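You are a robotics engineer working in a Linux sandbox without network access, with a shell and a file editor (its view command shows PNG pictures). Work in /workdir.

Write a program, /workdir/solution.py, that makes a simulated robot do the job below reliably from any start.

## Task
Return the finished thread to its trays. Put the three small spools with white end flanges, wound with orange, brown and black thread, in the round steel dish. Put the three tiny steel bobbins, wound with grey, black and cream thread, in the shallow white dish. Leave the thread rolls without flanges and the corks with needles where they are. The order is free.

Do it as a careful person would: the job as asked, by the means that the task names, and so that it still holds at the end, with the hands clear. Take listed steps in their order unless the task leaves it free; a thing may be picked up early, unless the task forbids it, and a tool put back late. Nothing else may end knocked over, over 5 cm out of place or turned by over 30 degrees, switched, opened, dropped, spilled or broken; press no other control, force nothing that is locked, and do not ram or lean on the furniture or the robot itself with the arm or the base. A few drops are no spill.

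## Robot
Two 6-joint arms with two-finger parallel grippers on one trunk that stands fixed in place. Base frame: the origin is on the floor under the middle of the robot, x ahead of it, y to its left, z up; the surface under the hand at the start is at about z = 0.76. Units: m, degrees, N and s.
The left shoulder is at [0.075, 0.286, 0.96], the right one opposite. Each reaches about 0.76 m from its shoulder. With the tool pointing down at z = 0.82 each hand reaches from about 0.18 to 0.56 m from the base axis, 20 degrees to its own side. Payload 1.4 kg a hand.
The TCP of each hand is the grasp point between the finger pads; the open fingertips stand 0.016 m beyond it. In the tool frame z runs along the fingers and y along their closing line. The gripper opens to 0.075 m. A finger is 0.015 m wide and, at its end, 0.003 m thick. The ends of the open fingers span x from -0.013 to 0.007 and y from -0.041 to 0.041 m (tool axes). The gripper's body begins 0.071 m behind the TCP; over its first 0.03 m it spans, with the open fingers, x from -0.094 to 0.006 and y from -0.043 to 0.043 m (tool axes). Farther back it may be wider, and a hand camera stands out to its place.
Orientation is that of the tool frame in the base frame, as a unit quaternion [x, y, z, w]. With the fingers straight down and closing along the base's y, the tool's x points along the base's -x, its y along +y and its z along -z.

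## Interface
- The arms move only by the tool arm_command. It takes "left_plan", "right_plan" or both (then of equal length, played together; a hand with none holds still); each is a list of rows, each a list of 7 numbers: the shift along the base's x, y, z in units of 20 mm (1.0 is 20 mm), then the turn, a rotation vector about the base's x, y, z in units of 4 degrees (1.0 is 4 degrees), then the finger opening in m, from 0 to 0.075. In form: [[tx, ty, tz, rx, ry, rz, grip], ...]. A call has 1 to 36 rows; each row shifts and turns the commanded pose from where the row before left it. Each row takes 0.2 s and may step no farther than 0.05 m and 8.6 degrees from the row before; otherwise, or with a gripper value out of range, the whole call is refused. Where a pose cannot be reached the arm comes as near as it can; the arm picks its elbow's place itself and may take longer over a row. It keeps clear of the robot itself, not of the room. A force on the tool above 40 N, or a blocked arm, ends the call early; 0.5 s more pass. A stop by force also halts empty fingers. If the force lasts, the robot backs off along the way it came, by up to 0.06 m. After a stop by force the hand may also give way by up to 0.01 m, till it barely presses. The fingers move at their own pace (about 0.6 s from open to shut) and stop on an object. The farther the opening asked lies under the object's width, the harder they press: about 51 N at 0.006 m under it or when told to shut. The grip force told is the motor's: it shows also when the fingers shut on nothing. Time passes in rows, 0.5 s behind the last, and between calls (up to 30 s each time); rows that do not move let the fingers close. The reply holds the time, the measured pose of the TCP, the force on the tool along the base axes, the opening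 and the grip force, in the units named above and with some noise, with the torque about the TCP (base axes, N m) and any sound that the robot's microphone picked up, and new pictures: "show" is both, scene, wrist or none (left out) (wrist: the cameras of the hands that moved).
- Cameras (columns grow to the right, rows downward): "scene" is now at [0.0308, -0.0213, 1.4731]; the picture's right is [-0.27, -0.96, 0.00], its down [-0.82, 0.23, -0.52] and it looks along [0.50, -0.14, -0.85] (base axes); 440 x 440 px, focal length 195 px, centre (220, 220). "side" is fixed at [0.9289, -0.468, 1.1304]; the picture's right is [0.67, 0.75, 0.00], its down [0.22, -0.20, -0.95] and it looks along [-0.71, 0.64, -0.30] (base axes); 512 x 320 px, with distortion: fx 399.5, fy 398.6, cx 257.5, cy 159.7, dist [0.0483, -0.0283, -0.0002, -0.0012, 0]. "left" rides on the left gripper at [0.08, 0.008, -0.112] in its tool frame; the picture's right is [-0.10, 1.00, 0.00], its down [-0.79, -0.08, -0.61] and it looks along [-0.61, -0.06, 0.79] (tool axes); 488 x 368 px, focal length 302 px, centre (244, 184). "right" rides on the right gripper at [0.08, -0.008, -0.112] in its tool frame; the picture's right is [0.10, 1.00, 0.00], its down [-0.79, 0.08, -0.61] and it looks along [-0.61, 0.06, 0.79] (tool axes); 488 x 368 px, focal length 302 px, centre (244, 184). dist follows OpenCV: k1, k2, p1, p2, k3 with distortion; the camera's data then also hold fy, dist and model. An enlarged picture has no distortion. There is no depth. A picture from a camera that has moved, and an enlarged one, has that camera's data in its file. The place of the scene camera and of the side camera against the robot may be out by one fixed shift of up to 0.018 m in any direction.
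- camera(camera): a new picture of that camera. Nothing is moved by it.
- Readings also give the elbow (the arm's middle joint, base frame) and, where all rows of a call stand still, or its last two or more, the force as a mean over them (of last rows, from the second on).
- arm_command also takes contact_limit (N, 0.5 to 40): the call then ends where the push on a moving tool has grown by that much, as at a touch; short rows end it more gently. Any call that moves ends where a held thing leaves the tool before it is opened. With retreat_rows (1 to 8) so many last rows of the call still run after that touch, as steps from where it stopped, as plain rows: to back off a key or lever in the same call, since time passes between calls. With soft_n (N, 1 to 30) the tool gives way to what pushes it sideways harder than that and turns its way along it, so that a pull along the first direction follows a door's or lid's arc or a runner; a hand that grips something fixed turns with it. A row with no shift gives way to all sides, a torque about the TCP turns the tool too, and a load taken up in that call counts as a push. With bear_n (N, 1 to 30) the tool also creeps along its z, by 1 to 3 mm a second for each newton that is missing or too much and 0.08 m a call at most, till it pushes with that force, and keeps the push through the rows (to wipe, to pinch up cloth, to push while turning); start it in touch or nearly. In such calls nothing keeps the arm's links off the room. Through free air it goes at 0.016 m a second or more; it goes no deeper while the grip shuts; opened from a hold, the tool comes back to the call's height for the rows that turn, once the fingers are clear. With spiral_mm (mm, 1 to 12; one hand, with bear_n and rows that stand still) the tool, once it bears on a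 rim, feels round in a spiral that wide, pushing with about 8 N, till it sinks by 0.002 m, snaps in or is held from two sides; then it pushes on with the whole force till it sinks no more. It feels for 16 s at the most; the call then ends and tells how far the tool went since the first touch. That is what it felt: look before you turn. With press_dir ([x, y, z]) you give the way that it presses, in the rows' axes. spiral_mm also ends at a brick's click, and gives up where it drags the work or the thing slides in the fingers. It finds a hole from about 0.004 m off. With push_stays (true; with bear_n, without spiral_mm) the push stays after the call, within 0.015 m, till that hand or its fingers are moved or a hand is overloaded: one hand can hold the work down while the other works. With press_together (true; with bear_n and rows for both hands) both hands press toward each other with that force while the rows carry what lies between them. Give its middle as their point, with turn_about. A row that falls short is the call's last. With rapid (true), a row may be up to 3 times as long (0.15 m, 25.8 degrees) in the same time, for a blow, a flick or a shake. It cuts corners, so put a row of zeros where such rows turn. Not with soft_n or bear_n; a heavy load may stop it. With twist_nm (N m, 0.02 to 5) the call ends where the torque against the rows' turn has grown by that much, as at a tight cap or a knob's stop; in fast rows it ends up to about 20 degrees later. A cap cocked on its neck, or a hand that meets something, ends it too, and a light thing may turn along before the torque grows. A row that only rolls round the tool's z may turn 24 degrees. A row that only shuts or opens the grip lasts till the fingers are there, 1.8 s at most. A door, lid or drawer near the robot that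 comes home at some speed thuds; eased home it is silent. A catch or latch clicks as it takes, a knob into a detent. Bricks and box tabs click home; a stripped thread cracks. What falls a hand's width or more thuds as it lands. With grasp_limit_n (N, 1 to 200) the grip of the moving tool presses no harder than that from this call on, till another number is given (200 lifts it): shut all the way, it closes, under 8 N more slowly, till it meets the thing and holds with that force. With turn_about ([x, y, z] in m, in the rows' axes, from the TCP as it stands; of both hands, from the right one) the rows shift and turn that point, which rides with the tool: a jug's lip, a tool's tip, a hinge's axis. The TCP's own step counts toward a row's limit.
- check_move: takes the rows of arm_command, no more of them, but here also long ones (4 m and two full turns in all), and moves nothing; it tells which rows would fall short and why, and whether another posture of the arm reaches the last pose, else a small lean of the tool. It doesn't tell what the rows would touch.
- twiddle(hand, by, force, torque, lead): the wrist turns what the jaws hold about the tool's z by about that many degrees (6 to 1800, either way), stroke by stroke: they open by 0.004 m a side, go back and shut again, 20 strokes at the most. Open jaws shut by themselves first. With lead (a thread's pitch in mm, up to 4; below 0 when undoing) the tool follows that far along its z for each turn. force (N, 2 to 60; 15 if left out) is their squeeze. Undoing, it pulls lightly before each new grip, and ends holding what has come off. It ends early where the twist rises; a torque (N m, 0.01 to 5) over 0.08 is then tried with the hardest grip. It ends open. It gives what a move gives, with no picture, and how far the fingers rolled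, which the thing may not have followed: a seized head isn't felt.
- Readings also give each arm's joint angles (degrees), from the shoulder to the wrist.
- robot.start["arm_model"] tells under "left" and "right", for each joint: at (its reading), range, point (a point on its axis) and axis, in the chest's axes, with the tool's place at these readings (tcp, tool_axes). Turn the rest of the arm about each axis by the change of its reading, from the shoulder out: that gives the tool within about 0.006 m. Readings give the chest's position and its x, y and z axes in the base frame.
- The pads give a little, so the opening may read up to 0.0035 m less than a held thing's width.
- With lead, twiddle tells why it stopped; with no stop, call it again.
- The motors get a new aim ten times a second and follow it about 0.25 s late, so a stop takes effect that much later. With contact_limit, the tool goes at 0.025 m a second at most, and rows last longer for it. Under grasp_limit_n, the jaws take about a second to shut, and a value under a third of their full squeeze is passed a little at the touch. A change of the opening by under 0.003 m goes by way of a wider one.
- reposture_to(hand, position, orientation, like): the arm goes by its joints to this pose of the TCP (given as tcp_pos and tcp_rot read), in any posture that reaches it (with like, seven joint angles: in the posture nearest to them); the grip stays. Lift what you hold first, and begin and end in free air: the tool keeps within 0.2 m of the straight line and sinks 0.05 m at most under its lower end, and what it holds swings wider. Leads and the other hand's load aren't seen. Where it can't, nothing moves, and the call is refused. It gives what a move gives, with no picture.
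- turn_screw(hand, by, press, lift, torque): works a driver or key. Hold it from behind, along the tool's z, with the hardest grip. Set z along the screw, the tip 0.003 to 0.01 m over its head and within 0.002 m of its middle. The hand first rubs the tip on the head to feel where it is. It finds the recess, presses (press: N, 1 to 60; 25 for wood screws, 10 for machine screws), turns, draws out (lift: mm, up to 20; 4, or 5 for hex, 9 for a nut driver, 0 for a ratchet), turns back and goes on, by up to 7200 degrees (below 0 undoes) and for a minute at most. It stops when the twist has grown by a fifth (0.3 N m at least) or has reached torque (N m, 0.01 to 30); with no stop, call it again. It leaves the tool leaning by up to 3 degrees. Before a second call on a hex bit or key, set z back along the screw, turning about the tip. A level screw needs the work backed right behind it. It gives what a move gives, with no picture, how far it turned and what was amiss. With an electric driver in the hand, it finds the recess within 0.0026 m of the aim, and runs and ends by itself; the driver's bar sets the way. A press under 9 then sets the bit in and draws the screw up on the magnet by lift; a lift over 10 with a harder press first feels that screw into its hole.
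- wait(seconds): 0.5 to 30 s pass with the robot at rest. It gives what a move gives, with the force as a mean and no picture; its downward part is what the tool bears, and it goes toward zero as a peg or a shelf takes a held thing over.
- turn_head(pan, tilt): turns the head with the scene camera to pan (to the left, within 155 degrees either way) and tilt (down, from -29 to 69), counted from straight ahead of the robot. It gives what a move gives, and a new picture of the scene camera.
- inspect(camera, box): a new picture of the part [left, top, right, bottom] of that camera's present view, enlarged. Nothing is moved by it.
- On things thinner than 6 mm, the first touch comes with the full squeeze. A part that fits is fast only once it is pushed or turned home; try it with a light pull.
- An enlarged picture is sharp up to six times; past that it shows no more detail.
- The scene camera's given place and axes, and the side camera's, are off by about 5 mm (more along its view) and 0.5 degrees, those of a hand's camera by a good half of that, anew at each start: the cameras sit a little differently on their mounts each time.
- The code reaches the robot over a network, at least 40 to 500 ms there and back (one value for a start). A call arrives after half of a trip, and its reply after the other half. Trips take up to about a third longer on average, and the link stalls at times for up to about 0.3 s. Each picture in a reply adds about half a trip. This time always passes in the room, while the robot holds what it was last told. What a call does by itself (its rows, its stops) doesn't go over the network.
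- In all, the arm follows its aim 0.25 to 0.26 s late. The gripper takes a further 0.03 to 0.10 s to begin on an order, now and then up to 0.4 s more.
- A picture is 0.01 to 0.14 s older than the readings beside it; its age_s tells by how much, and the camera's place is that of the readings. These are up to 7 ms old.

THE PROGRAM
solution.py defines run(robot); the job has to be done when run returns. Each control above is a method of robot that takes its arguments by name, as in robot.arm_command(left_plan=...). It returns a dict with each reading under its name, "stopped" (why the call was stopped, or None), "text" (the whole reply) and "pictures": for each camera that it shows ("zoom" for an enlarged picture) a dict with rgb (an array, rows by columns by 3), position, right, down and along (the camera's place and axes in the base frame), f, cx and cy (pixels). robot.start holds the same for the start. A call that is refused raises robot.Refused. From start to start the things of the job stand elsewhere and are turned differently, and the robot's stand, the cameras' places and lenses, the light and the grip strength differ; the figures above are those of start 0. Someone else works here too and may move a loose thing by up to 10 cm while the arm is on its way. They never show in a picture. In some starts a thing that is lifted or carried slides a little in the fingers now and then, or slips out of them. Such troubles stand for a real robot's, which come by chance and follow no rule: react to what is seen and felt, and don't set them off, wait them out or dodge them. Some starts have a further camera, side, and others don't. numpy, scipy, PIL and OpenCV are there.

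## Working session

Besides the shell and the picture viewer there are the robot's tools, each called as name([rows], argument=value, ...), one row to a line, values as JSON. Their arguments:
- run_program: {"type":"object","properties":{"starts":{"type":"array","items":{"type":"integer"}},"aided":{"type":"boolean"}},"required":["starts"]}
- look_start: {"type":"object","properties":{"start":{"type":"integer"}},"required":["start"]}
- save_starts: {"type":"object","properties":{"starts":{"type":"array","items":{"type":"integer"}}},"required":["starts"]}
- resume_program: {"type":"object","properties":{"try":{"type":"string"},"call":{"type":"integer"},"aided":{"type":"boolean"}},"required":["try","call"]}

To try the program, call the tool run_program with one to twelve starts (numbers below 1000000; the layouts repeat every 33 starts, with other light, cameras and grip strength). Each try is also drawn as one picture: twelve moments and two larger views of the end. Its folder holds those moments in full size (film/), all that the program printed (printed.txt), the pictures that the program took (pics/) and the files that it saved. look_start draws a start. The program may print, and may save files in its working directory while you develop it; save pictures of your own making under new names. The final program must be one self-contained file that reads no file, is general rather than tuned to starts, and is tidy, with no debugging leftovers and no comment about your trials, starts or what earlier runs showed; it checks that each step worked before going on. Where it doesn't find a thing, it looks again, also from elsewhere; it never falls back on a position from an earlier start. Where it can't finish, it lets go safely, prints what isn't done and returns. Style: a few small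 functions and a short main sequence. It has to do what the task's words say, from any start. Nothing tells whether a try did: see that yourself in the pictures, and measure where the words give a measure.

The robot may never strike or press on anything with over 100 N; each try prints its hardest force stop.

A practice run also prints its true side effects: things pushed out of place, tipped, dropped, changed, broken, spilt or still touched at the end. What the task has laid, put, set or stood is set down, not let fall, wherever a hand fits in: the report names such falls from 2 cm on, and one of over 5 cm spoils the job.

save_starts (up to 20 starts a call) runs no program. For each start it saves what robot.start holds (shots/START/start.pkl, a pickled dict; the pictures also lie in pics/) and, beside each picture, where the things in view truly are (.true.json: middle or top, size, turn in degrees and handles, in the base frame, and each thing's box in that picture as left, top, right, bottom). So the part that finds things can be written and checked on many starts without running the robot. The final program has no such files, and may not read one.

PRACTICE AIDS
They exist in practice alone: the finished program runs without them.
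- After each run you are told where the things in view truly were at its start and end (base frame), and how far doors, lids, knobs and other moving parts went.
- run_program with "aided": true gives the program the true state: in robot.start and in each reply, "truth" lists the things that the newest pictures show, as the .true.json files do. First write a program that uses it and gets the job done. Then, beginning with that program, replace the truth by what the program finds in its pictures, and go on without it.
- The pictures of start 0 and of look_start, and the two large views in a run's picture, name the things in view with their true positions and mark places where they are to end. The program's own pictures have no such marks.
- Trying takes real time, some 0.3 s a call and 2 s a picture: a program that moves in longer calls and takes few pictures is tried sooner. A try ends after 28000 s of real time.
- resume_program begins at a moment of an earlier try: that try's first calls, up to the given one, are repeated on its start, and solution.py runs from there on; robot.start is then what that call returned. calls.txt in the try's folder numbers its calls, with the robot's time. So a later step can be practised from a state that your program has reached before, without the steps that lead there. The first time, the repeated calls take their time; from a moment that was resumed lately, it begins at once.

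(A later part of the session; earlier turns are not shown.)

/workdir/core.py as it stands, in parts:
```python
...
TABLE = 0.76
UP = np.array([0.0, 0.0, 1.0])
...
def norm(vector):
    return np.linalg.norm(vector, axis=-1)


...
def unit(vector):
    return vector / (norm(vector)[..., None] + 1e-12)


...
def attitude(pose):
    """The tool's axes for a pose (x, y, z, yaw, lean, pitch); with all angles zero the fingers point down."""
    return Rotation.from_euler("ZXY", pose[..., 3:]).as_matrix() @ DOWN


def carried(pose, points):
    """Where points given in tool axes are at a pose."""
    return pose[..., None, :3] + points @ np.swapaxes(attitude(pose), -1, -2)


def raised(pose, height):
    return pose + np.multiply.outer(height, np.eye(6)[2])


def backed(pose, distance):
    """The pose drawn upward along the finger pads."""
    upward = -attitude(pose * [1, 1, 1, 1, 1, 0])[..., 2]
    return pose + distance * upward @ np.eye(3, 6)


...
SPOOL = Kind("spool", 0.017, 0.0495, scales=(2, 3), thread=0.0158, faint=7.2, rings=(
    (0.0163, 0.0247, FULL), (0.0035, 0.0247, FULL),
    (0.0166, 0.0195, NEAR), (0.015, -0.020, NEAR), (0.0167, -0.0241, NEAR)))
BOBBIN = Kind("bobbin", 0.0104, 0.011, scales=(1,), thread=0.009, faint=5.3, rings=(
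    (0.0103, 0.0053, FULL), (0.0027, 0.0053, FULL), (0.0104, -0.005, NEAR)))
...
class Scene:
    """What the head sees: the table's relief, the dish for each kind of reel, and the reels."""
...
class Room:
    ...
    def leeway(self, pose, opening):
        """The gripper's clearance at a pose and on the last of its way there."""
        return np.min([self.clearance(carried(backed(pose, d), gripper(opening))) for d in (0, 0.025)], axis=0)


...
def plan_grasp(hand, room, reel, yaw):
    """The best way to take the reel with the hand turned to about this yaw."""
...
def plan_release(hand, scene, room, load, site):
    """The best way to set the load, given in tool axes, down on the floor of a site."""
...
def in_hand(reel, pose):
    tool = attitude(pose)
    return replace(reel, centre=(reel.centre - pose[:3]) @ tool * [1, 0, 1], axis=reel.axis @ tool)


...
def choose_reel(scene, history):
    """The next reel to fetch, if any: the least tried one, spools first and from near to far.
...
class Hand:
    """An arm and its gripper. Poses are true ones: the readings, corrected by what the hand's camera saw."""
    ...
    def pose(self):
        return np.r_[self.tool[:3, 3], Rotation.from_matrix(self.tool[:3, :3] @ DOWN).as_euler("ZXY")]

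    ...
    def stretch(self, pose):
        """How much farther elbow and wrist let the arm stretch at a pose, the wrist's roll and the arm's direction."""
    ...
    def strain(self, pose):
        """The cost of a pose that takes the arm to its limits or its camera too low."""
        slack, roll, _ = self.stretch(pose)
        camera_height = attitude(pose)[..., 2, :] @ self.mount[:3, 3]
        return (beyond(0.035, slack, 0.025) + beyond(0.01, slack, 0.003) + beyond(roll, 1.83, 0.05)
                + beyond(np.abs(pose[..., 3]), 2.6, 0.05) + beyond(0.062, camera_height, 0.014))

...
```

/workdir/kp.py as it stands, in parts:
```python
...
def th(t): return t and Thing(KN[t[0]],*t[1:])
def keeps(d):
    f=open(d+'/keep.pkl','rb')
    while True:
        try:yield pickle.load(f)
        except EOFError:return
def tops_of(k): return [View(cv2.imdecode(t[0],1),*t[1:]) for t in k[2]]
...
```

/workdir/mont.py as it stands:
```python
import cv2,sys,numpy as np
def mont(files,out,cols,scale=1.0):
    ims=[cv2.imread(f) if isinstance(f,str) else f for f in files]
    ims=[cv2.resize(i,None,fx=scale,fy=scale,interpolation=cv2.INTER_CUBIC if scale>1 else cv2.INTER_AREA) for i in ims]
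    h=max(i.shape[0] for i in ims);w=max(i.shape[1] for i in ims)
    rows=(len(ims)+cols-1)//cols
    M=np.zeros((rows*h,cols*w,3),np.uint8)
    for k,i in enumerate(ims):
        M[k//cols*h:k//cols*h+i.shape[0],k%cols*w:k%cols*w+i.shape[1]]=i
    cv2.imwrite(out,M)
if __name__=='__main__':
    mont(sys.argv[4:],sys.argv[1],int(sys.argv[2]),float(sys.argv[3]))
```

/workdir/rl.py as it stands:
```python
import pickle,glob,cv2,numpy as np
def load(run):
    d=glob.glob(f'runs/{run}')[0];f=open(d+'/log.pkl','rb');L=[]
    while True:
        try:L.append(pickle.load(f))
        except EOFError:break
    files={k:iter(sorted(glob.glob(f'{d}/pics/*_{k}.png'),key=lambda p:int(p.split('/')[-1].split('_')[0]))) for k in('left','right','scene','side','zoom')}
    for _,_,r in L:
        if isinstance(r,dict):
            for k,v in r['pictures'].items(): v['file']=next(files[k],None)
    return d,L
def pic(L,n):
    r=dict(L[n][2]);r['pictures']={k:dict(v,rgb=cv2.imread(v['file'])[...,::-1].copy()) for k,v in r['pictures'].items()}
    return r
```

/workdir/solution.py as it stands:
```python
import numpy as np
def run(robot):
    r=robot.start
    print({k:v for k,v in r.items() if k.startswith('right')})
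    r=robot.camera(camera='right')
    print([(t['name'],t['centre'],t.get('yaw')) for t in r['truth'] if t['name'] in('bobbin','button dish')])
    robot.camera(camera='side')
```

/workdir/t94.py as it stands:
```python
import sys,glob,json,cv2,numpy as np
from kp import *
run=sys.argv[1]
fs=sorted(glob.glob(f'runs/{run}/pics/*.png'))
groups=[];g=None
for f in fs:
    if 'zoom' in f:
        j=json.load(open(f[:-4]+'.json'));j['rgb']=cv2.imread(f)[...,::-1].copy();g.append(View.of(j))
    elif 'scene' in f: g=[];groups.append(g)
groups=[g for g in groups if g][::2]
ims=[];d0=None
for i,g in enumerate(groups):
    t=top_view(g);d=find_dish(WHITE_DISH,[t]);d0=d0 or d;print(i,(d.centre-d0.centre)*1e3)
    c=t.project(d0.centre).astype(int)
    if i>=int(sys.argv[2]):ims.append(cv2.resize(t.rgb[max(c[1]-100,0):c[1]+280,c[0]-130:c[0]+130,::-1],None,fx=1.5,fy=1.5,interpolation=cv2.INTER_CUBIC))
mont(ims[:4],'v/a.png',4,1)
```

View /workdir/v/a.png

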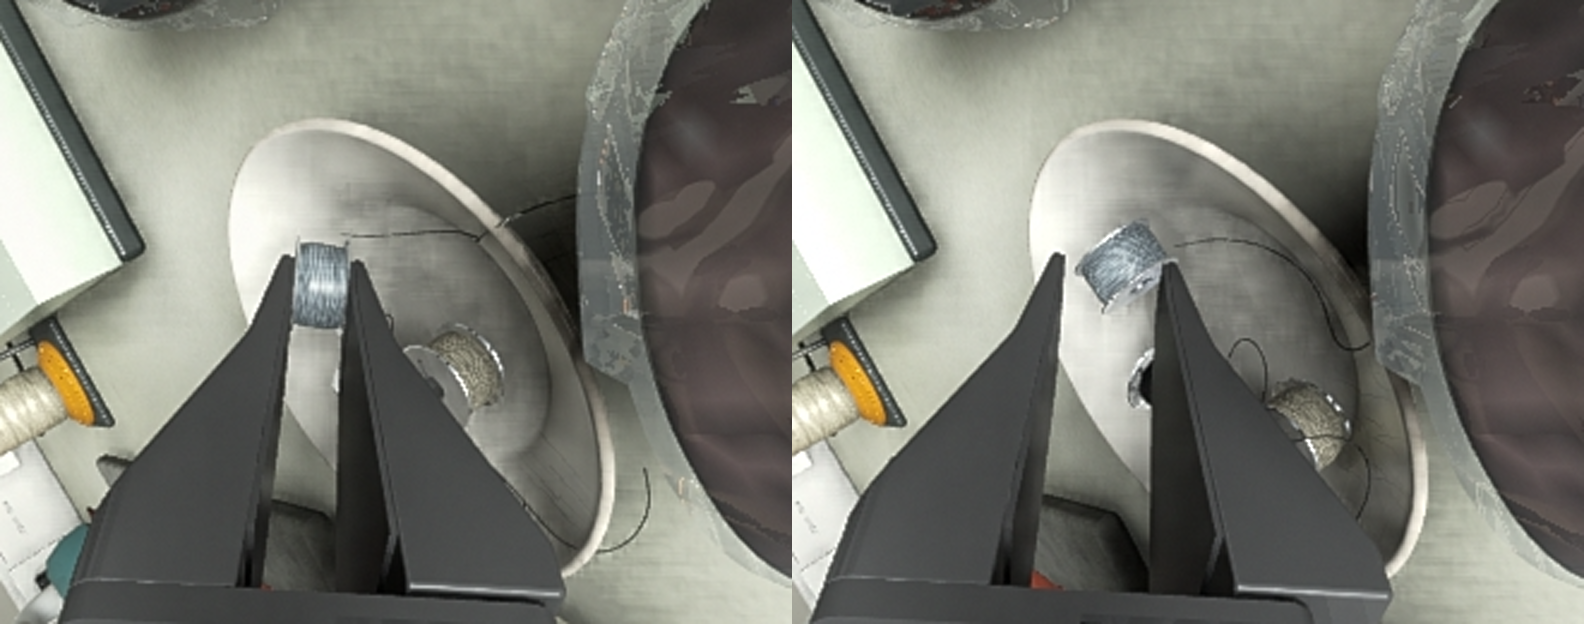

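```bash
cd /workdir && cp core.py solution.py && cat t86.py | head -40; echo ------; cat t90.py | head -40; cat > t95.py <<'E'
import glob,re,numpy as np,sys
num=lambda s:np.array([float(x) for x in s.split()])
rows=[]
for f in sorted(glob.glob('runs/*/dev.txt')):
    run=f.split('/')[1]
    if run[:3] not in ('019','020','021','033','034','042','044'):continue
    for l in open(f):
        if 'GRASP' in l:
            p=num(re.search(r'GRASP \w+ \[(.*?)\]',l)[1]);rows.append([run,l.split()[3],p,float(l.split()[-3]),float(l.split()[-1]),'',None])
        if rows and 'TROUBLE' in l: rows[-1][5]+=l.split('TROUBLE')[1].strip()
        if rows and rows[-1][6] is None and 'grip 0.0' in l: rows[-1][6]=l.split()[5]
np.set_printoptions(precision=0,suppress=True,linewidth=200)
print(len(rows))
for r in rows:
    if r[3]<45 and (np.hypot(*r[2][4:])>26) or r[5]:print(*r)
E
python3 t95.py
```

```text
from kp import *
ims=[];first={}
ks=[k for k in keeps('runs/'+sys.argv[1]) if k[0]=='scene']
for i,k in enumerate(ks):
    tops=tops_of(k);f=first.setdefault(tuple(np.round(tops[0].eye,3)),tops[0])
    if i<len(ks)-4: continue
    sc=Scene(tops,f,{SPOOL:3,BOBBIN:3})
    for kind in HOME: print(k[1],kind.name,[(np.round(r.centre[:2]*1e3).tolist(),round(float(r.score),1)) for r in sc.matches[kind][:6]])
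    t=tops[0];c=t.project(sc.dishes[BOBBIN].centre).astype(int)
    im=draw(t,[r for r in sc.matches[BOBBIN] if sc.at_home(r)][:3],sc=3)
    ims.append(im[3*c[1]-220:3*c[1]+220,3*c[0]-220:3*c[0]+220])
mont(ims,'v/a.png',4,1)
------
from kp import *
d,L=load('034_start780197')
S=[k for k in keeps(d) if k[0]=='scene']
k=[k for k in S if k[1]==270][0]
sc=Scene(tops_of(k),tops_of(S[0])[0],{SPOOL:3,BOBBIN:3})
class R: pass
r=R();r.start=pic(L,0)
hands=[Hand(r,s) for s in('left','right')]
hands[0].offset=np.array([-3.7,-4,4.5])/1e3;hands[0].skew=Rotation.from_rotvec([.5,-2.6,.1],degrees=True)
reel=sc.strays(BOBBIN)[0];room=sc.room(reel);h=hands[0]
for yaw in np.radians(range(-180,180,30)):
    g=plan_grasp(h,room,reel,yaw)
    parts=[room.clearance(carried(g.pose,p))*1e3 for p in gripper_parts(g.opening)]
    print(round(np.degrees(yaw)),g.pose[:3]*1e3,np.degrees(g.pose[3:]),'%.1f'%g.cost,'lee %.1f'%(room.leeway(g.pose,g.opening)*1e3),np.array(parts),'strain %.1f'%h.strain(raised(backed(g.pose,.03),.04)),'slack %.1f'%(h.stretch(g.pose)[0]*1e3))
rel=cv2.resize(np.uint8(np.clip(room.relief/.06*255,0,255)),MAP_SHAPE[::-1])
mont([sc.tops[0].rgb[...,::-1].copy(),cv2.applyColorMap(rel,cv2.COLORMAP_JET)],'v/a.png',2,.9)
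431
019_start3115 left [339.  -6.  27.  -6. -15.  -1.] 46.0 2.8 the spool is not where it was None
019_start3115 left [341.  -3.  22. -98.  -0. -25.] 56.0 4.1 the spool is not where it was None
019_start3115 right [340.  -8.  22.  83.   2.   7.] 57.0 3.6 the fingers do not get down to the spool None
019_start5340 left [444. -59.  19. -41.   0. -23.] 37.0 4.6 the bobbin is not where it was None
019_start8633 left [487. -45.  22. -86.   1. -30.] 28.0 2.0  11.0
019_start9748 left [444. -93.  22. -73.  -4. -29.] 21.0 3.2  11.0
020_start252939 left [498. -90.  23. -77.   7. -32.] 27.0 6.6  11.2
020_start265222 left [342.  54.  22. -96.  -0. -11.] 56.0 3.5 the fingers do not get down to the spool None
020_start265222 left [486. -45.  21. -84.   0. -27.] 28.0 1.4  11.2
020_start44593 left [ 439. -101.   21.  -76.    0.  -26.] 23.0 1.9  11.2
020_start549334 left [388.   5.  22. -97.  -2. -23.] 56.0 4.0 the fingers do not get down to the spool None
020_start549334 left [445. -97.  19. -48.  -0. -27.] 37.0 5.2  20.0
020_start583767 left [442. -92.  21. -75.   1. -29.] 22.0 2.4  11.1
020_start611033 left [384.   5.  21. -98.  -0. -25.] 58.0 3.7 the fingers are empty None
020_start611033 left [ 390.   70.   22. -122.   -0.   -1.] 75.0 4.9 the fingers did not close on the spool 57.7
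020_start611033 left [387.  65.  22.  53.  -1. -30.] 74.0 7.1 the fingers did not close on the spool 58.8
021_start114064 left [ 437. -105.   19.  -26.   -0.  -27.] 37.0 5.4  20.1
021_start114064 right [ 517. -108.   23.    6.   -5.  -27.] 38.0 5.7  20.3
021_start187396 left [499. -97.  22. -74.   5. -31.] 27.0 6.7  11.2
021_start249788 right [ 491. -102.   22.  105.    0.    2.] 26.0 3.9 the right arm does not get there 11.1
021_start77390 left [495. -97.  22. -74.   4. -33.] 27.0 5.9  11.3
033_start249788 right [453. -65.  20. -54.   0.  27.] 41.0 7.2  20.4
033_start333720 left [475. -54.  25. -84.   2. -28.] 29.0 1.4  11.4
033_start463244 left [448. -98.  24. -74.   2. -29.] 26.0 4.8  11.3
034_start224038 left [491. -46.  25. -85.   2. -27.] 28.0 1.5  11.1
034_start372965 left [473. -43.  26. -85.   5. -27.] 29.0 2.0  11.0
034_start631966 left [ 440. -108.   19.  -28.   -0.  -27.] 37.0 5.5  20.3
034_start68480 left [ 494. -102.   25.  -71.    2.  -32.] 29.0 6.3  11.0
034_start780197 left [ 641.  254.   26. -117.    8.   37.] 37.0 87.7 the fingers are empty None
034_start857723 left [478. -39.  26. -86.   5. -26.] 28.0 2.2  11.1
042_start329918 left [440. -87.  24. -73.   1. -29.] 26.0 4.2  10.9
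042_start959039 left [469. -65.  22.   3.  -3. -30.] 38.0 5.1  20.3
044_start1003 left [ 449. -100.   24.  -74.    0.  -29.] 28.0 4.6  11.0
044_start138071 left [474. -45.  22.   8.  -2. -29.] 38.0 5.5  20.4
044_start376078 left [ 435. -100.   24.  -75.    1.  -27.] 29.0 4.5  11.2
044_start753486 left [438. -92.  24. -74.   1. -29.] 26.0 4.7  11.1
```

```bash
cd /workdir && cat > t96.py <<'E'
from kp import *
import os
np.set_printoptions(precision=0)
def P(p): return np.r_[p[:2]*1e3,(p[2]-TABLE)*1e3,np.degrees(p[3:])]
def cases(run):
    fn=f'/tmp/case_{run}.pkl'
    d,L=load(run)
    class R: pass
    r=R();r.start=pic(L,0)
    hands=[Hand(r,s) for s in('left','right')]
    first=None;n=0
    for k in keeps(d):
        if k[0]=='aim':
            if k[7][0] in('spool','bobbin'):
                h=hands[k[2]=='right'];h.offset,h.skew=k[4],Rotation.from_rotvec(k[5])
            continue
        tops=tops_of(k);first=first or tops[0];n+=1
        if n<4 or n>6: continue
        sc=Scene(tops,first,{SPOOL:3,BOBBIN:n-4})
        reel=choose_reel(sc,[])
        if reel and reel.kind==BOBBIN: yield k[1],hands,sc,sc.room(reel),reel
if __name__=='__main__':
  for run in sys.argv[1:]:
    for n,hands,sc,room,reel in cases(run):
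        print(run,n,reel.centre*1e3,'dish',sc.dishes[BOBBIN].centre*1e3)
        heading = np.arctan2(reel.axis[1], reel.axis[0] + 1e-9) % (np.pi / 2)
        o=[(h,plan_grasp(h,room,reel,y)) for h in hands for y in heading+np.arange(-2,2)*np.pi/2]
        for h,g in sorted(o,key=lambda o:o[1].cost)[:6]:
            r=plan_release(h,sc,room,in_hand(reel,g.pose),sc.dishes[BOBBIN])
            print('  ',h.side[0],P(g.pose)[2:],'%.1f (strain %.1f lee %.0f)'%(g.cost,h.strain(raised(backed(g.pose,.03),.04)),room.leeway(g.pose,g.opening)*1e3),'->',(r.pose[:2]-r.thing.centre[:2])*1e3,P(r.pose)[2:],'%.1f (strain %.1f lee %.0f slack %.0f)'%(r.cost,h.strain(raised(r.pose,.06)),room.leeway(r.pose,r.opening)*1e3,h.stretch(r.pose)[0]*1e3),flush=True)
E
python3 t96.py 044_start733793 033_start249788 & python3 t96.py 034_start780197 044_start961631 > /tmp/o2; wait; cat /tmp/o2
```

```text
044_start733793 144 [441. -78. 766.] dish [604. 117. 772.]
   r [ 19. -70.   0.   1.] 3.7 (strain 0.0 lee 21) -> [-24. -10.] [ 37. -63.  40.  -1.] 3.6 (strain 0.3 lee 6 slack 27)
   r [ 19. -70.  -0.   0.] 3.7 (strain 0.0 lee 21) -> [-23. -13.] [ 37. -61.  42.  -3.] 3.7 (strain 0.1 lee 6 slack 32)
   r [ 19. -68.   0.   0.] 3.7 (strain 0.0 lee 21) -> [-24. -10.] [ 36. -62.  40.  -1.] 3.6 (strain 0.3 lee 6 slack 27)
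   r [ 19. 112.   0. -14.] 5.5 (strain 0.0 lee 17) -> [-25. -11.] [ 38. -63.  41.   0.] 3.6 (strain 0.2 lee 6 slack 31)
   l [ 19. -67.  -0. -21.] 7.4 (strain 0.3 lee 15) -> [-20.  16.] [ 32. -34.   7. -26.] 0.8 (strain 0.0 lee 9 slack 43)
   l [ 19. -67.   0. -20.] 7.4 (strain 0.3 lee 15) -> [-16.  20.] [ 32. -41.   6. -26.] 0.9 (strain 0.0 lee 9 slack 43)
044_start733793 184 [ 501. -100.  770.] dish [604. 116. 772.]
   r [ 25. -75.   1.  -3.] 3.8 (strain 0.0 lee 11) -> [-26. -12.] [ 35. -56.  41.  -4.] 2.4 (strain 0.1 lee 8 slack 33)
   r [ 25. -75.   1.  -3.] 3.8 (strain 0.0 lee 11) -> [-26. -13.] [ 35. -58.  41.  -6.] 2.4 (strain 0.1 lee 8 slack 33)
   r [ 25. -74.   2.  -3.] 3.9 (strain 0.0 lee 11) -> [-25. -10.] [ 35. -65.  41.   3.] 2.4 (strain 0.1 lee 8 slack 33)
   r [ 25. 105.  -3.  -0.] 4.0 (strain 0.1 lee 11) -> [-19. -20.] [ 34. 134. -42. -13.] 2.5 (strain 0.1 lee 8 slack 33)
   l [ 25. -72.   4. -31.] 6.9 (strain 1.6 lee 11) -> [-21.  -9.] [  40. -130.   15.    3.] 0.5 (strain 0.0 lee 14 slack 44)
   l [ 28.  15. -21. -16.] 8.7 (strain 0.4 lee 20) -> [12.  6.] [  40. -119.   24.   -3.] 0.4 (strain 0.0 lee 12 slack 45)
044_start733793 227 [ 537. -103.  770.] dish [604. 116. 772.]
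   r [ 25. -86.   3.  14.] 0.8 (strain 0.0 lee 21) -> [-16.  15.] [ 34. -43.  44. -12.] 3.5 (strain 0.7 lee 6 slack 19)
   r [ 25. -86.   2.  15.] 0.8 (strain 0.0 lee 21) -> [0. 7.] [ 34. 118. -47. -17.] 3.5 (strain 0.4 lee 8 slack 22)
   r [ 25.  91.  -2. -28.] 1.7 (strain 0.1 lee 21) -> [-2.  8.] [ 34. 123. -46. -19.] 3.5 (strain 0.6 lee 9 slack 21)
   r [ 25.   4. -10. -22.] 7.9 (strain 0.1 lee 13) -> [-11.  14.] [ 37. -44.  46. -15.] 3.3 (strain 0.7 lee 7 slack 21)
   l [ 28. -83.  13. -33.] 8.8 (strain 2.4 lee 19) -> [-15.  16.] [  41. -128.   15.    6.] 0.5 (strain 0.0 lee 15 slack 47)
   l [ 26.   6. -16. -32.] 11.1 (strain 2.2 lee 19) -> [-17.  16.] [ 40.  30. -13. -23.] 0.8 (strain 0.0 lee 9 slack 45)
033_start249788 141 [ 491. -100.  770.] dish [588. 114. 772.]
   r [ 25. -75.   0.  -4.] 3.9 (strain 0.0 lee 11) -> [-25. -11.] [ 36. -72.  36.   9.] 2.0 (strain 0.1 lee 9 slack 34)
   r [ 25. 105.  -2.   3.] 4.0 (strain 0.1 lee 11) -> [-23. -13.] [ 36. -72.  37.   6.] 2.1 (strain 0.1 lee 8 slack 35)
   r [ 25. -75.   1.   1.] 4.3 (strain 0.0 lee 10) -> [-23. -12.] [ 36. -73.  36.   7.] 2.0 (strain 0.1 lee 9 slack 34)
   r [ 22.  15.  -3. -13.] 4.4 (strain 0.0 lee 18) -> [-24.  -8.] [ 36. -65.  38.   1.] 2.4 (strain 0.2 lee 6 slack 31)
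   l [ 26. -74.   6. -33.] 8.1 (strain 2.1 lee 11) -> [-22.   9.] [  40. -128.   15.    5.] 0.6 (strain 0.0 lee 9 slack 44)
   l [ 26.  15. -15. -27.] 8.6 (strain 1.1 lee 22) -> [-25.   1.] [ 40.  60. -19. -15.] 0.8 (strain 0.0 lee 9 slack 47)
033_start249788 183 [ 527. -102.  770.] dish [587. 113. 772.]
   r [ 25. -86.   0.  10.] 4.0 (strain 0.0 lee 11) -> [-11.  17.] [ 35. -72.  41.   6.] 2.5 (strain 0.1 lee 8 slack 31)
   r [ 25. -87.   0.   9.] 4.0 (strain 0.0 lee 11) -> [-11.  17.] [ 35. -71.  40.   3.] 2.6 (strain 0.4 lee 8 slack 25)
   r [ 25.  94.  -2. -16.] 4.1 (strain 0.0 lee 11) -> [  9. -23.] [ 35. 123. -41. -14.] 2.5 (strain 0.2 lee 8 slack 30)
   r [ 23.   5.  -6. -18.] 6.4 (strain 0.0 lee 14) -> [ 9. -0.] [ 36. -73.  44.  -2.] 2.4 (strain 0.3 lee 8 slack 27)
   l [ 27.   7. -17. -33.] 12.5 (strain 2.8 lee 19) -> [-15.  18.] [ 41.  44. -18. -20.] 0.9 (strain 0.0 lee 9 slack 47)
   l [ 27.   8. -17. -33.] 13.4 (strain 2.8 lee 18) -> [-17.  17.] [ 41.  47. -17. -21.] 0.9 (strain 0.0 lee 9 slack 48)
034_start780197 143 [455. -66. 766.] dish [595. 109. 772.]
   r [ 19. -51.  -0.   0.] 5.1 (strain 0.0 lee 15) -> [ -3. -18.] [ 36. -72.  40.  -0.] 3.2 (strain 0.3 lee 7 slack 29)
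   r [ 18. -51.  -0.  -0.] 5.1 (strain 0.0 lee 15) -> [ -3. -18.] [ 36. -73.  41.   1.] 3.2 (strain 0.1 lee 7 slack 32)
   r [ 19. 132.  -0. -15.] 6.7 (strain 0.0 lee 12) -> [-25. -10.] [ 38. -69.  38.   3.] 3.2 (strain 0.1 lee 6 slack 33)
   l [ 19. -48.  -0. -23.] 8.7 (strain 0.3 lee 9) -> [-26.   6.] [ 32. -14.   1. -28.] 0.9 (strain 0.1 lee 9 slack 41)
   l [ 19. -48.  -0. -23.] 8.7 (strain 0.2 lee 9) -> [-24.  12.] [ 32. -29.   3. -27.] 0.9 (strain 0.1 lee 9 slack 42)
   l [  25. -111.   17.    5.] 31.0 (strain 1.0 lee -2) -> [ 6. 19.] [  37. -125.   20.    6.] 0.6 (strain 0.0 lee 9 slack 43)
034_start780197 185 [ 495. -106.  770.] dish [595. 109. 772.]
   r [ 25. 106.  -1.   6.] 3.9 (strain 0.0 lee 11) -> [ -1. -22.] [ 34. -28.  38. -20.] 3.4 (strain 0.6 lee 7 slack 26)
   r [ 25. -74.   0.  -6.] 3.9 (strain 0.0 lee 11) -> [ -1. -22.] [ 35. -31.  38. -20.] 3.3 (strain 0.5 lee 7 slack 26)
   r [ 25. -74.   1.  -4.] 4.4 (strain 0.0 lee 9) -> [  9. -23.] [ 37. 138. -42.  -3.] 3.3 (strain 0.1 lee 7 slack 32)
   r [ 23.  16.  -6. -10.] 5.0 (strain 0.0 lee 17) -> [  2. -25.] [ 37. 138. -38.   2.] 2.2 (strain 0.3 lee 6 slack 27)
   l [ 25. -72.   4. -34.] 7.7 (strain 2.1 lee 11) -> [ 1. 19.] [  40. -124.   21.    2.] 0.7 (strain 0.0 lee 9 slack 44)
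   l [ 27.  16. -19. -26.] 8.7 (strain 0.4 lee 25) -> [-11.  22.] [  41. -110.   21.  -11.] 0.3 (strain 0.0 lee 9 slack 47)
034_start780197 227 [ 531. -108.  770.] dish [595. 109. 772.]
   r [ 25. -86.  -0.  11.] 3.0 (strain 0.0 lee 13) -> [ 11. -24.] [ 35. 142. -43.  -3.] 2.9 (strain 0.1 lee 7 slack 33)
   r [ 25. -86.   0.  11.] 3.1 (strain 0.0 lee 13) -> [ 13. -20.] [ 37. 140. -44.  -5.] 3.4 (strain 0.2 lee 7 slack 29)
   r [ 24.  93.  -1. -25.] 3.8 (strain 0.0 lee 13) -> [  8. -23.] [ 37. 140. -41.  -2.] 3.2 (strain 0.2 lee 6 slack 29)
   r [ 21.   5.  -0. -29.] 6.0 (strain 0.0 lee 15) -> [ -1. -26.] [ 37. 137. -38.   2.] 3.1 (strain 0.3 lee 5 slack 27)
   l [ 26.   4. -17. -33.] 13.0 (strain 2.5 lee 15) -> [ 1. 20.] [ 39.  28. -20. -24.] 1.0 (strain 0.0 lee 9 slack 46)
   l [ 27. -83.  14. -36.] 13.2 (strain 3.1 lee 10) -> [10. 13.] [ 42. -95.  24. -17.] 1.3 (strain 0.1 lee 7 slack 41)
044_start961631 144 [459. -63. 766.] dish [602. 112. 772.]
   r [ 18. -46.   0.  -1.] 4.8 (strain 0.0 lee 17) -> [-24. -11.] [ 36. -61.  41.  -1.] 3.4 (strain 0.1 lee 6 slack 32)
   r [ 18. -45.  -0.  -3.] 4.8 (strain 0.0 lee 16) -> [-21. -14.] [ 36. -62.  41.  -4.] 3.5 (strain 0.1 lee 6 slack 32)
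   r [ 19. 134.   0. -15.] 6.6 (strain 0.0 lee 12) -> [-24. -13.] [ 37. -59.  41.  -7.] 3.4 (strain 0.1 lee 6 slack 32)
   l [ 19. -45.  -0. -21.] 8.5 (strain 0.7 lee 11) -> [-17.  19.] [ 32. -40.   9. -27.] 0.9 (strain 0.0 lee 9 slack 43)
   l [ 19. -41.   0. -23.] 8.7 (strain 0.1 lee 11) -> [-25.  10.] [ 32. -25.   2. -28.] 0.9 (strain 0.1 lee 9 slack 42)
   l [  22. -125.    9.   -2.] 29.9 (strain 8.0 lee -2) -> [-16.  -9.] [  35. -130.   19.    1.] 0.7 (strain 0.0 lee 9 slack 45)
044_start961631 186 [ 499. -103.  770.] dish [601. 110. 772.]
   r [ 25. 106.  -1.   6.] 3.9 (strain 0.0 lee 11) -> [-13. -25.] [ 36. 133. -37.  -6.] 2.0 (strain 0.1 lee 9 slack 32)
   r [ 25. -74.  -0.  -5.] 3.9 (strain 0.0 lee 11) -> [-18. -17.] [ 36. -73.  35.   4.] 2.0 (strain 0.2 lee 9 slack 32)
   r [ 25. -74.   0.  -5.] 4.4 (strain 0.0 lee 9) -> [-19. -17.] [ 36. -73.  36.   3.] 2.0 (strain 0.1 lee 9 slack 34)
   r [ 24.  16.  -8. -10.] 5.3 (strain 0.0 lee 17) -> [-18. -17.] [ 38. -72.  36.   1.] 2.2 (strain 0.2 lee 6 slack 32)
   l [ 25. -73.   5. -33.] 7.7 (strain 2.0 lee 11) -> [-16. -16.] [  40. -130.   19.    6.] 0.7 (strain 0.0 lee 15 slack 44)
   l [ 27.  16. -19. -26.] 8.6 (strain 0.3 lee 25) -> [13.  8.] [  40. -119.   26.   -6.] 0.5 (strain 0.0 lee 14 slack 44)
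044_start961631 230 [ 535. -106.  770.] dish [601. 110. 772.]
   r [ 25. -88.   3.   9.] 0.8 (strain 0.0 lee 21) -> [-20.  14.] [ 36. -73.  39.   7.] 2.4 (strain 0.3 lee 8 slack 26)
   r [ 25. -88.   3.   8.] 0.8 (strain 0.0 lee 21) -> [-23.  11.] [ 36. -73.  37.   9.] 2.4 (strain 0.2 lee 6 slack 29)
   r [ 25.  92.  -4. -10.] 0.9 (strain 0.1 lee 21) -> [-19.   5.] [ 35. 111. -38. -22.] 2.7 (strain 0.3 lee 8 slack 26)
   r [ 24.   3.  -9. -18.] 4.7 (strain 0.0 lee 21) -> [-10.  17.] [ 37. -72.  41.   0.] 2.6 (strain 0.7 lee 7 slack 19)
   l [ 28. -85.  15. -35.] 10.4 (strain 2.7 lee 20) -> [-23.  11.] [  41. -129.   16.    4.] 0.5 (strain 0.0 lee 10 slack 46)
   l [ 27.   2. -18. -31.] 10.8 (strain 2.1 lee 28) -> [-21.  16.] [ 41. -80.  17. -20.] 0.8 (strain 0.0 lee 9 slack 47)
```

```bash
cd /workdir && cat > solution.py <<'E'
import numpy as np
def run(robot):
    for w in (0.0145,0.0178,0.021,0.0245):
        r=robot.arm_command(right_plan=[[0,0,0,0,0,0,w]]*3,grasp_limit_n=8,show='wrist')
        print(w,r['right_tcp_pos'],r['right_gripper_width'],r['right_finger_force'],[(t['centre'],t.get('yaw'),t.get('tilt')) for t in r['truth'] if t['name'] in('bobbin','button dish')])
E
```

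```text
(no output)
```

resume_program(try="045_start863368", call=246, aided=true)

```text
start 863368: the program ran to its end; ended at 621 s after 4 calls; force stops 0; side effects: bobbin grey is still touched; thread black is still touched; picture: runs/049_start863368/film.png
truly, at the start (base frame, m): thread spool middle [0.382, -0.003, 0.777], turned -96.0 degrees; bobbin dish middle [0.455, 0.13, 0.781], turned -90.0 degrees; thread spool middle [0.526, 0.002, 0.777], turned -94.0 degrees; thread spool middle [0.461, -0.003, 0.777], turned -96.0 degrees; bobbin middle [0.527, -0.106, 0.77], turned -86.0 degrees; button dish middle [0.59, 0.11, 0.772], turned -90.0 degrees; bobbin middle [0.491, -0.104, 0.77], turned -75.0 degrees; bobbin middle [0.423, -0.087, 0.766], turned -14.0 degrees; sewing needle middle [0.346, -0.111, 0.787], turned 56.0 degrees; sewing needle middle [0.341, -0.102, 0.785], turned 57.0 degrees; sewing needle middle [0.344, -0.116, 0.781], turned 56.0 degrees; sewing needle middle [0.339, -0.121, 0.779], turned 57.0 degrees; printed needle cork middle [0.295, -0.111, 0.775], turned 64.0 degrees; sewing needle middle [0.345, -0.108, 0.78], turned 56.0 degrees; sewing needle middle [0.339, -0.112, 0.774], turned 57.0 degrees; sewing needle middle [0.344, -0.098, 0.777], turned 57.0 degrees
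truly, at the end (base frame, m): thread spool middle [0.434, 0.108, 0.791], turned 50.0 degrees; bobbin dish middle [0.455, 0.13, 0.781], turned -90.0 degrees; thread spool middle [0.49, 0.12, 0.791], turned 72.0 degrees; thread spool middle [0.439, 0.158, 0.791], turned -78.0 degrees; bobbin middle [0.611, 0.115, 0.778], turned -112.0 degrees; button dish middle [0.59, 0.109, 0.772], turned -90.0 degrees; bobbin middle [0.58, 0.125, 0.779], turned -121.0 degrees; bobbin middle [0.582, 0.102, 0.774], turned -2.0 degrees; thread end middle [0.57, 0.096, 0.776]; thread end middle [0.604, 0.064, 0.769]; wrapped thread roll middle [0.707, 0.052, 0.789], turned -90.0 degrees; bag lining middle [0.384, 0.416, 0.775], its own corners [[0.277, 0.535, 0.774], [0.282, 0.303, 0.774], [0.475, 0.302, 0.776], [0.47, 0.535, 0.776]], 100% lying open; wrapped thread roll middle [0.61, -0.047, 0.79], turned -90.0 degrees; felt-covered pressing board middle [0.38, 0.42, 0.767], turned -90.0 degrees; wrapped thread roll middle [0.803, 0.058, 0.791], turned -90.0 degrees; waxed thread roll middle [0.685, -0.096, 0.787], turned -90.0 degrees
0.0145 [0.6031, 0.1105, 0.8122] 0.0141 0.1 [([0.614, 0.117, 0.779], -106.0, 132), ([0.59, 0.109, 0.772], -90.0, 0), ([0.58, 0.125, 0.779], -121.0, 90), ([0.582, 0.102, 0.774], -2.0, 0)]
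0.0178 [0.6031, 0.1105, 0.8121] 0.0181 0.0 [([0.613, 0.116, 0.779], -110.0, 139), ([0.59, 0.109, 0.772], -90.0, 0), ([0.58, 0.125, 0.779], -121.0, 90), ([0.582, 0.102, 0.774], -2.0, 0)]
0.021 [0.6029, 0.1106, 0.812] 0.0212 0.1 [([0.612, 0.116, 0.779], -111.0, 143), ([0.59, 0.109, 0.772], -90.0, 0), ([0.58, 0.125, 0.779], -121.0, 90), ([0.582, 0.102, 0.774], -2.0, 0)]
0.0245 [0.6031, 0.1103, 0.812] 0.0242 0.1 [([0.611, 0.115, 0.778], -112.0, 147), ([0.59, 0.109, 0.772], -90.0, 0), ([0.58, 0.125, 0.779], -121.0, 90), ([0.582, 0.102, 0.774], -2.0, 0)]
```

```bash
cd /workdir && cat > solution.py <<'E'
import numpy as np
def run(robot):
    for w in (0,0.0201,0.0201):
        r=robot.arm_command(right_plan=[[0,0,0,0,0,0,w]]*1,grasp_limit_n=8,show='wrist')
        print(w,r['right_tcp_pos'],r['right_gripper_width'],r['right_finger_force'],[(t['centre'],t.get('yaw'),t.get('tilt')) for t in r['truth'] if t['name'] in('bobbin','button dish')])
E
```

```text
(no output)
```

resume_program(try="045_start863368", call=246, aided=true)

```text
start 863368: the program ran to its end; ended at 619 s after 3 calls; force stops 0; side effects: bobbin grey is still touched; picture: runs/050_start863368/film.png
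truly, at the start (base frame, m): thread spool middle [0.382, -0.003, 0.777], turned -96.0 degrees; bobbin dish middle [0.455, 0.13, 0.781], turned -90.0 degrees; thread spool middle [0.526, 0.002, 0.777], turned -94.0 degrees; thread spool middle [0.461, -0.003, 0.777], turned -96.0 degrees; bobbin middle [0.527, -0.106, 0.77], turned -86.0 degrees; button dish middle [0.59, 0.11, 0.772], turned -90.0 degrees; bobbin middle [0.491, -0.104, 0.77], turned -75.0 degrees; bobbin middle [0.423, -0.087, 0.766], turned -14.0 degrees; sewing needle middle [0.346, -0.111, 0.787], turned 56.0 degrees; sewing needle middle [0.341, -0.102, 0.785], turned 57.0 degrees; sewing needle middle [0.344, -0.116, 0.781], turned 56.0 degrees; sewing needle middle [0.339, -0.121, 0.779], turned 57.0 degrees; printed needle cork middle [0.295, -0.111, 0.775], turned 64.0 degrees; sewing needle middle [0.345, -0.108, 0.78], turned 56.0 degrees; sewing needle middle [0.339, -0.112, 0.774], turned 57.0 degrees; sewing needle middle [0.344, -0.098, 0.777], turned 57.0 degrees
truly, at the end (base frame, m): thread spool middle [0.434, 0.108, 0.791], turned 50.0 degrees; bobbin dish middle [0.455, 0.13, 0.781], turned -90.0 degrees; thread spool middle [0.49, 0.12, 0.791], turned 72.0 degrees; thread spool middle [0.439, 0.158, 0.791], turned -78.0 degrees; bobbin middle [0.612, 0.115, 0.779], turned -113.0 degrees; button dish middle [0.59, 0.109, 0.772], turned -90.0 degrees; bobbin middle [0.58, 0.125, 0.779], turned -121.0 degrees; bobbin middle [0.582, 0.102, 0.774], turned -2.0 degrees; thread end middle [0.57, 0.096, 0.776]; thread end middle [0.604, 0.065, 0.769]; wrapped thread roll middle [0.707, 0.052, 0.789], turned -90.0 degrees; bag lining middle [0.384, 0.416, 0.775], its own corners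 [[0.277, 0.535, 0.774], [0.282, 0.303, 0.774], [0.475, 0.302, 0.776], [0.47, 0.535, 0.776]], 100% lying open; wrapped thread roll middle [0.61, -0.047, 0.79], turned -90.0 degrees; felt-covered pressing board middle [0.38, 0.42, 0.767], turned -90.0 degrees; wrapped thread roll middle [0.803, 0.058, 0.791], turned -90.0 degrees; waxed thread roll middle [0.685, -0.096, 0.787], turned -90.0 degrees
0 [0.6032, 0.1104, 0.8123] 0.0111 5.9 [([0.611, 0.115, 0.785], -115.0, 138), ([0.59, 0.109, 0.772], -90.0, 0), ([0.58, 0.125, 0.779], -121.0, 90), ([0.582, 0.102, 0.774], -2.0, 0)]
0.0201 [0.603, 0.1105, 0.8122] 0.0201 0.0 [([0.612, 0.115, 0.779], -113.0, 138), ([0.59, 0.109, 0.772], -90.0, 0), ([0.58, 0.125, 0.779], -121.0, 90), ([0.582, 0.102, 0.774], -2.0, 0)]
0.0201 [0.603, 0.1105, 0.8121] 0.0201 0.1 [([0.612, 0.115, 0.779], -113.0, 138), ([0.59, 0.109, 0.772], -90.0, 0), ([0.58, 0.125, 0.779], -121.0, 90), ([0.582, 0.102, 0.774], -2.0, 0)]
```

```bash
cd /workdir && cp core.py solution.py && python3 t94.py 045_start453055 2 >/dev/null && cp v/a.png v/b.png && python3 t94.py 045_start453055 6 > /dev/null && python3 -c "
import cv2,numpy as np
cv2.imwrite('v/a.png',np.vstack([cv2.imread('v/b.png'),cv2.imread('v/a.png')]))"
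```

```text
(no output)
```

View /workdir/v/a.png

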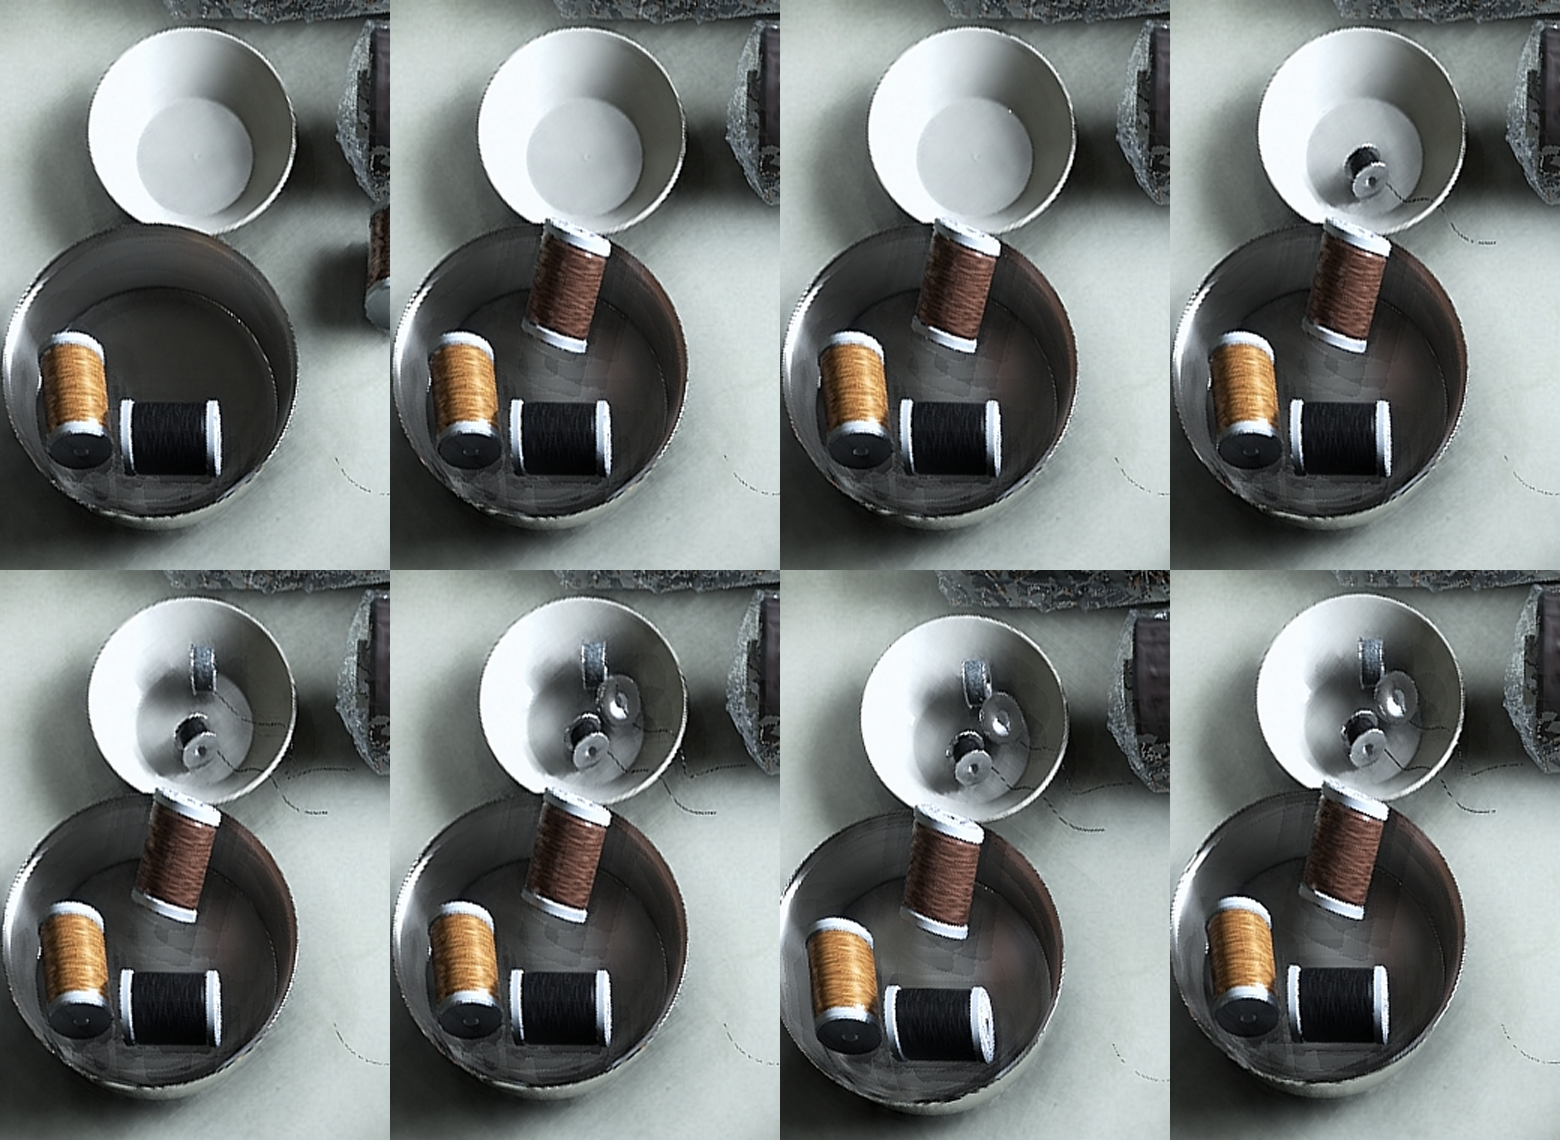

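```bash
cd /workdir && cat > t97.py <<'E'
from kp import *
import glob,re
num=lambda s:np.array([float(x) for x in s.split()])
def pose(p): return np.r_[p[:2]/1e3,p[2]/1e3+TABLE,np.radians(p[3:])]
rows=[]
for f in sorted(glob.glob('runs/*/dev.txt')):
    run=f.split('/')[1]
    if run[:3] not in sys.argv[1:]:continue
    K=[k if k[0]=='aim' else (k[0],k[1],None,k[3]) for k in keeps('runs/'+run)]
    rel=None
    for l in open(f):
        n=int(re.match(r'\[(\d+)',l)[1])
        if 'GRASP' in l: g=num(re.search(r'GRASP \w+ \[(.*?)\]',l)[1]);side=l.split()[3]
        if 'RELEASE steel' in l: rel=num(re.search(r'dish \[(.*?)\]',l)[1]);n0=n
        if 'SCENE' in l and rel is not None:
            a=[k for k in K if k[0]=='aim' and n0<k[1]<n]
            if a:
                ld=th(a[0][6]);dish=th(a[0][7]);p=pose(rel)
                c=carried(p,ld.centre[None])[0];ax=unit(attitude(p)@ld.axis*[1,1,0])
                fwd=-attitude(p)[:,0];ax*=np.sign(ax@fwd)
                S=[th(t) for t in [k for k in K if k[0]=='scene' and k[1]==n][0][3]]
                s=min([t for t in S if t.kind==SPOOL and t.score>8.5],key=lambda t:norm(t.centre-c))
                o=(c-dish.centre)*[1,1,0];sd=np.cross(UP,ax)
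                reach=np.hypot(abs(o@ax)+.0247,abs(o@sd))
                rows.append(((s.centre-c)@ax*1e3,(s.centre-c)@sd*1e3,reach*1e3,abs(s.axis[2]),run,side,g[3:],rel[2:],np.degrees(np.arcsin((attitude(p)@ld.axis)[2]))))
            rel=None
np.set_printoptions(precision=0)
for r in sorted(rows,key=lambda r:-abs(r[0]))[:14]:print('%.1f %.1f reach %.0f slope %.2f'%r[:4],*r[4:8],'%.0f'%r[8])
A=np.array([r[:4] for r in rows]);print(len(A),np.percentile(A[:,0],[1,5,25,50,75,95,99]),np.percentile(A[:,2],[5,25,50,75,95,100]),(A[:,3]>.1).sum())
pit=np.array([r[6][2] for r in rows])
for a,b in((-60,-25),(-25,-15),(-15,-5),(-5,5),(5,60)):
    s=(pit>=a)&(pit<b);print(a,b,s.sum(),A[s,0].mean().round(1),A[s,0].std().round(1))
E
python3 t97.py 020 021 033 034 042 044
```

```text
-98.8 53.8 reach 47 slope 0.00 044_start724934 right [83.  0. -3.] [ 41.  47.   1. -19.] -0
-88.3 62.4 reach 47 slope 0.00 034_start224038 right [85. -1. -4.] [ 43.  54.   1. -29.] 1
87.8 -61.7 reach 47 slope 0.00 033_start333720 right [83.  0. -0.] [ 43.  51.   3. -28.] 2
-6.7 -1.2 reach 50 slope 0.00 044_start733793 left [ -4.  -4. -16.] [ 44.  -3.   1. -11.] 5
-6.3 2.7 reach 60 slope 0.00 044_start138071 left [-18.   0. -24.] [ 43.   4.   6. -16.] -6
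-5.9 1.2 reach 60 slope 0.00 034_start857723 left [ -8.  -3. -17.] [ 43.  32.   1. -10.] 6
5.6 -2.6 reach 56 slope 0.00 042_start795234 right [ -5.   2. -12.] [ 42. 123. -14.  -8.] 3
4.9 2.8 reach 56 slope 0.00 021_start249788 left [-15.  -0. -29.] [ 39. -76.   6. -23.] 5
-4.8 0.9 reach 61 slope 0.00 044_start753486 left [  0.  -1. -24.] [ 42.  -1.  -1. -15.] 9
-4.7 0.9 reach 49 slope 0.00 020_start549334 left [ -6.  -1. -16.] [ 39. -21.  -0. -13.] 2
-4.6 0.7 reach 61 slope 0.00 021_start77390 left [-14.  -1. -28.] [ 43.   8.   7. -18.] 9
4.5 -0.2 reach 46 slope 0.00 020_start839014 left [ -4.  -1. -28.] [ 42. -92.  -5. -21.] -6
-4.5 -0.6 reach 58 slope 0.00 033_start745092 right [-0. -2. -3.] [ 44. -31.   4.  -0.] 3
-4.4 -0.0 reach 58 slope 0.00 034_start224038 left [-1. -3. -4.] [ 41. -18.   1.  -2.] 3
180 [-24.  -4.  -2.  -1.   0.   3.   5.] [45. 47. 51. 58. 61. 64.] 1
-60 -25 24 -0.5 2.7
-25 -15 46 -1.4 2.2
-15 -5 60 -0.4 1.9
-5 5 48 -2.8 22.9
5 60 2 -0.8 1.9
```

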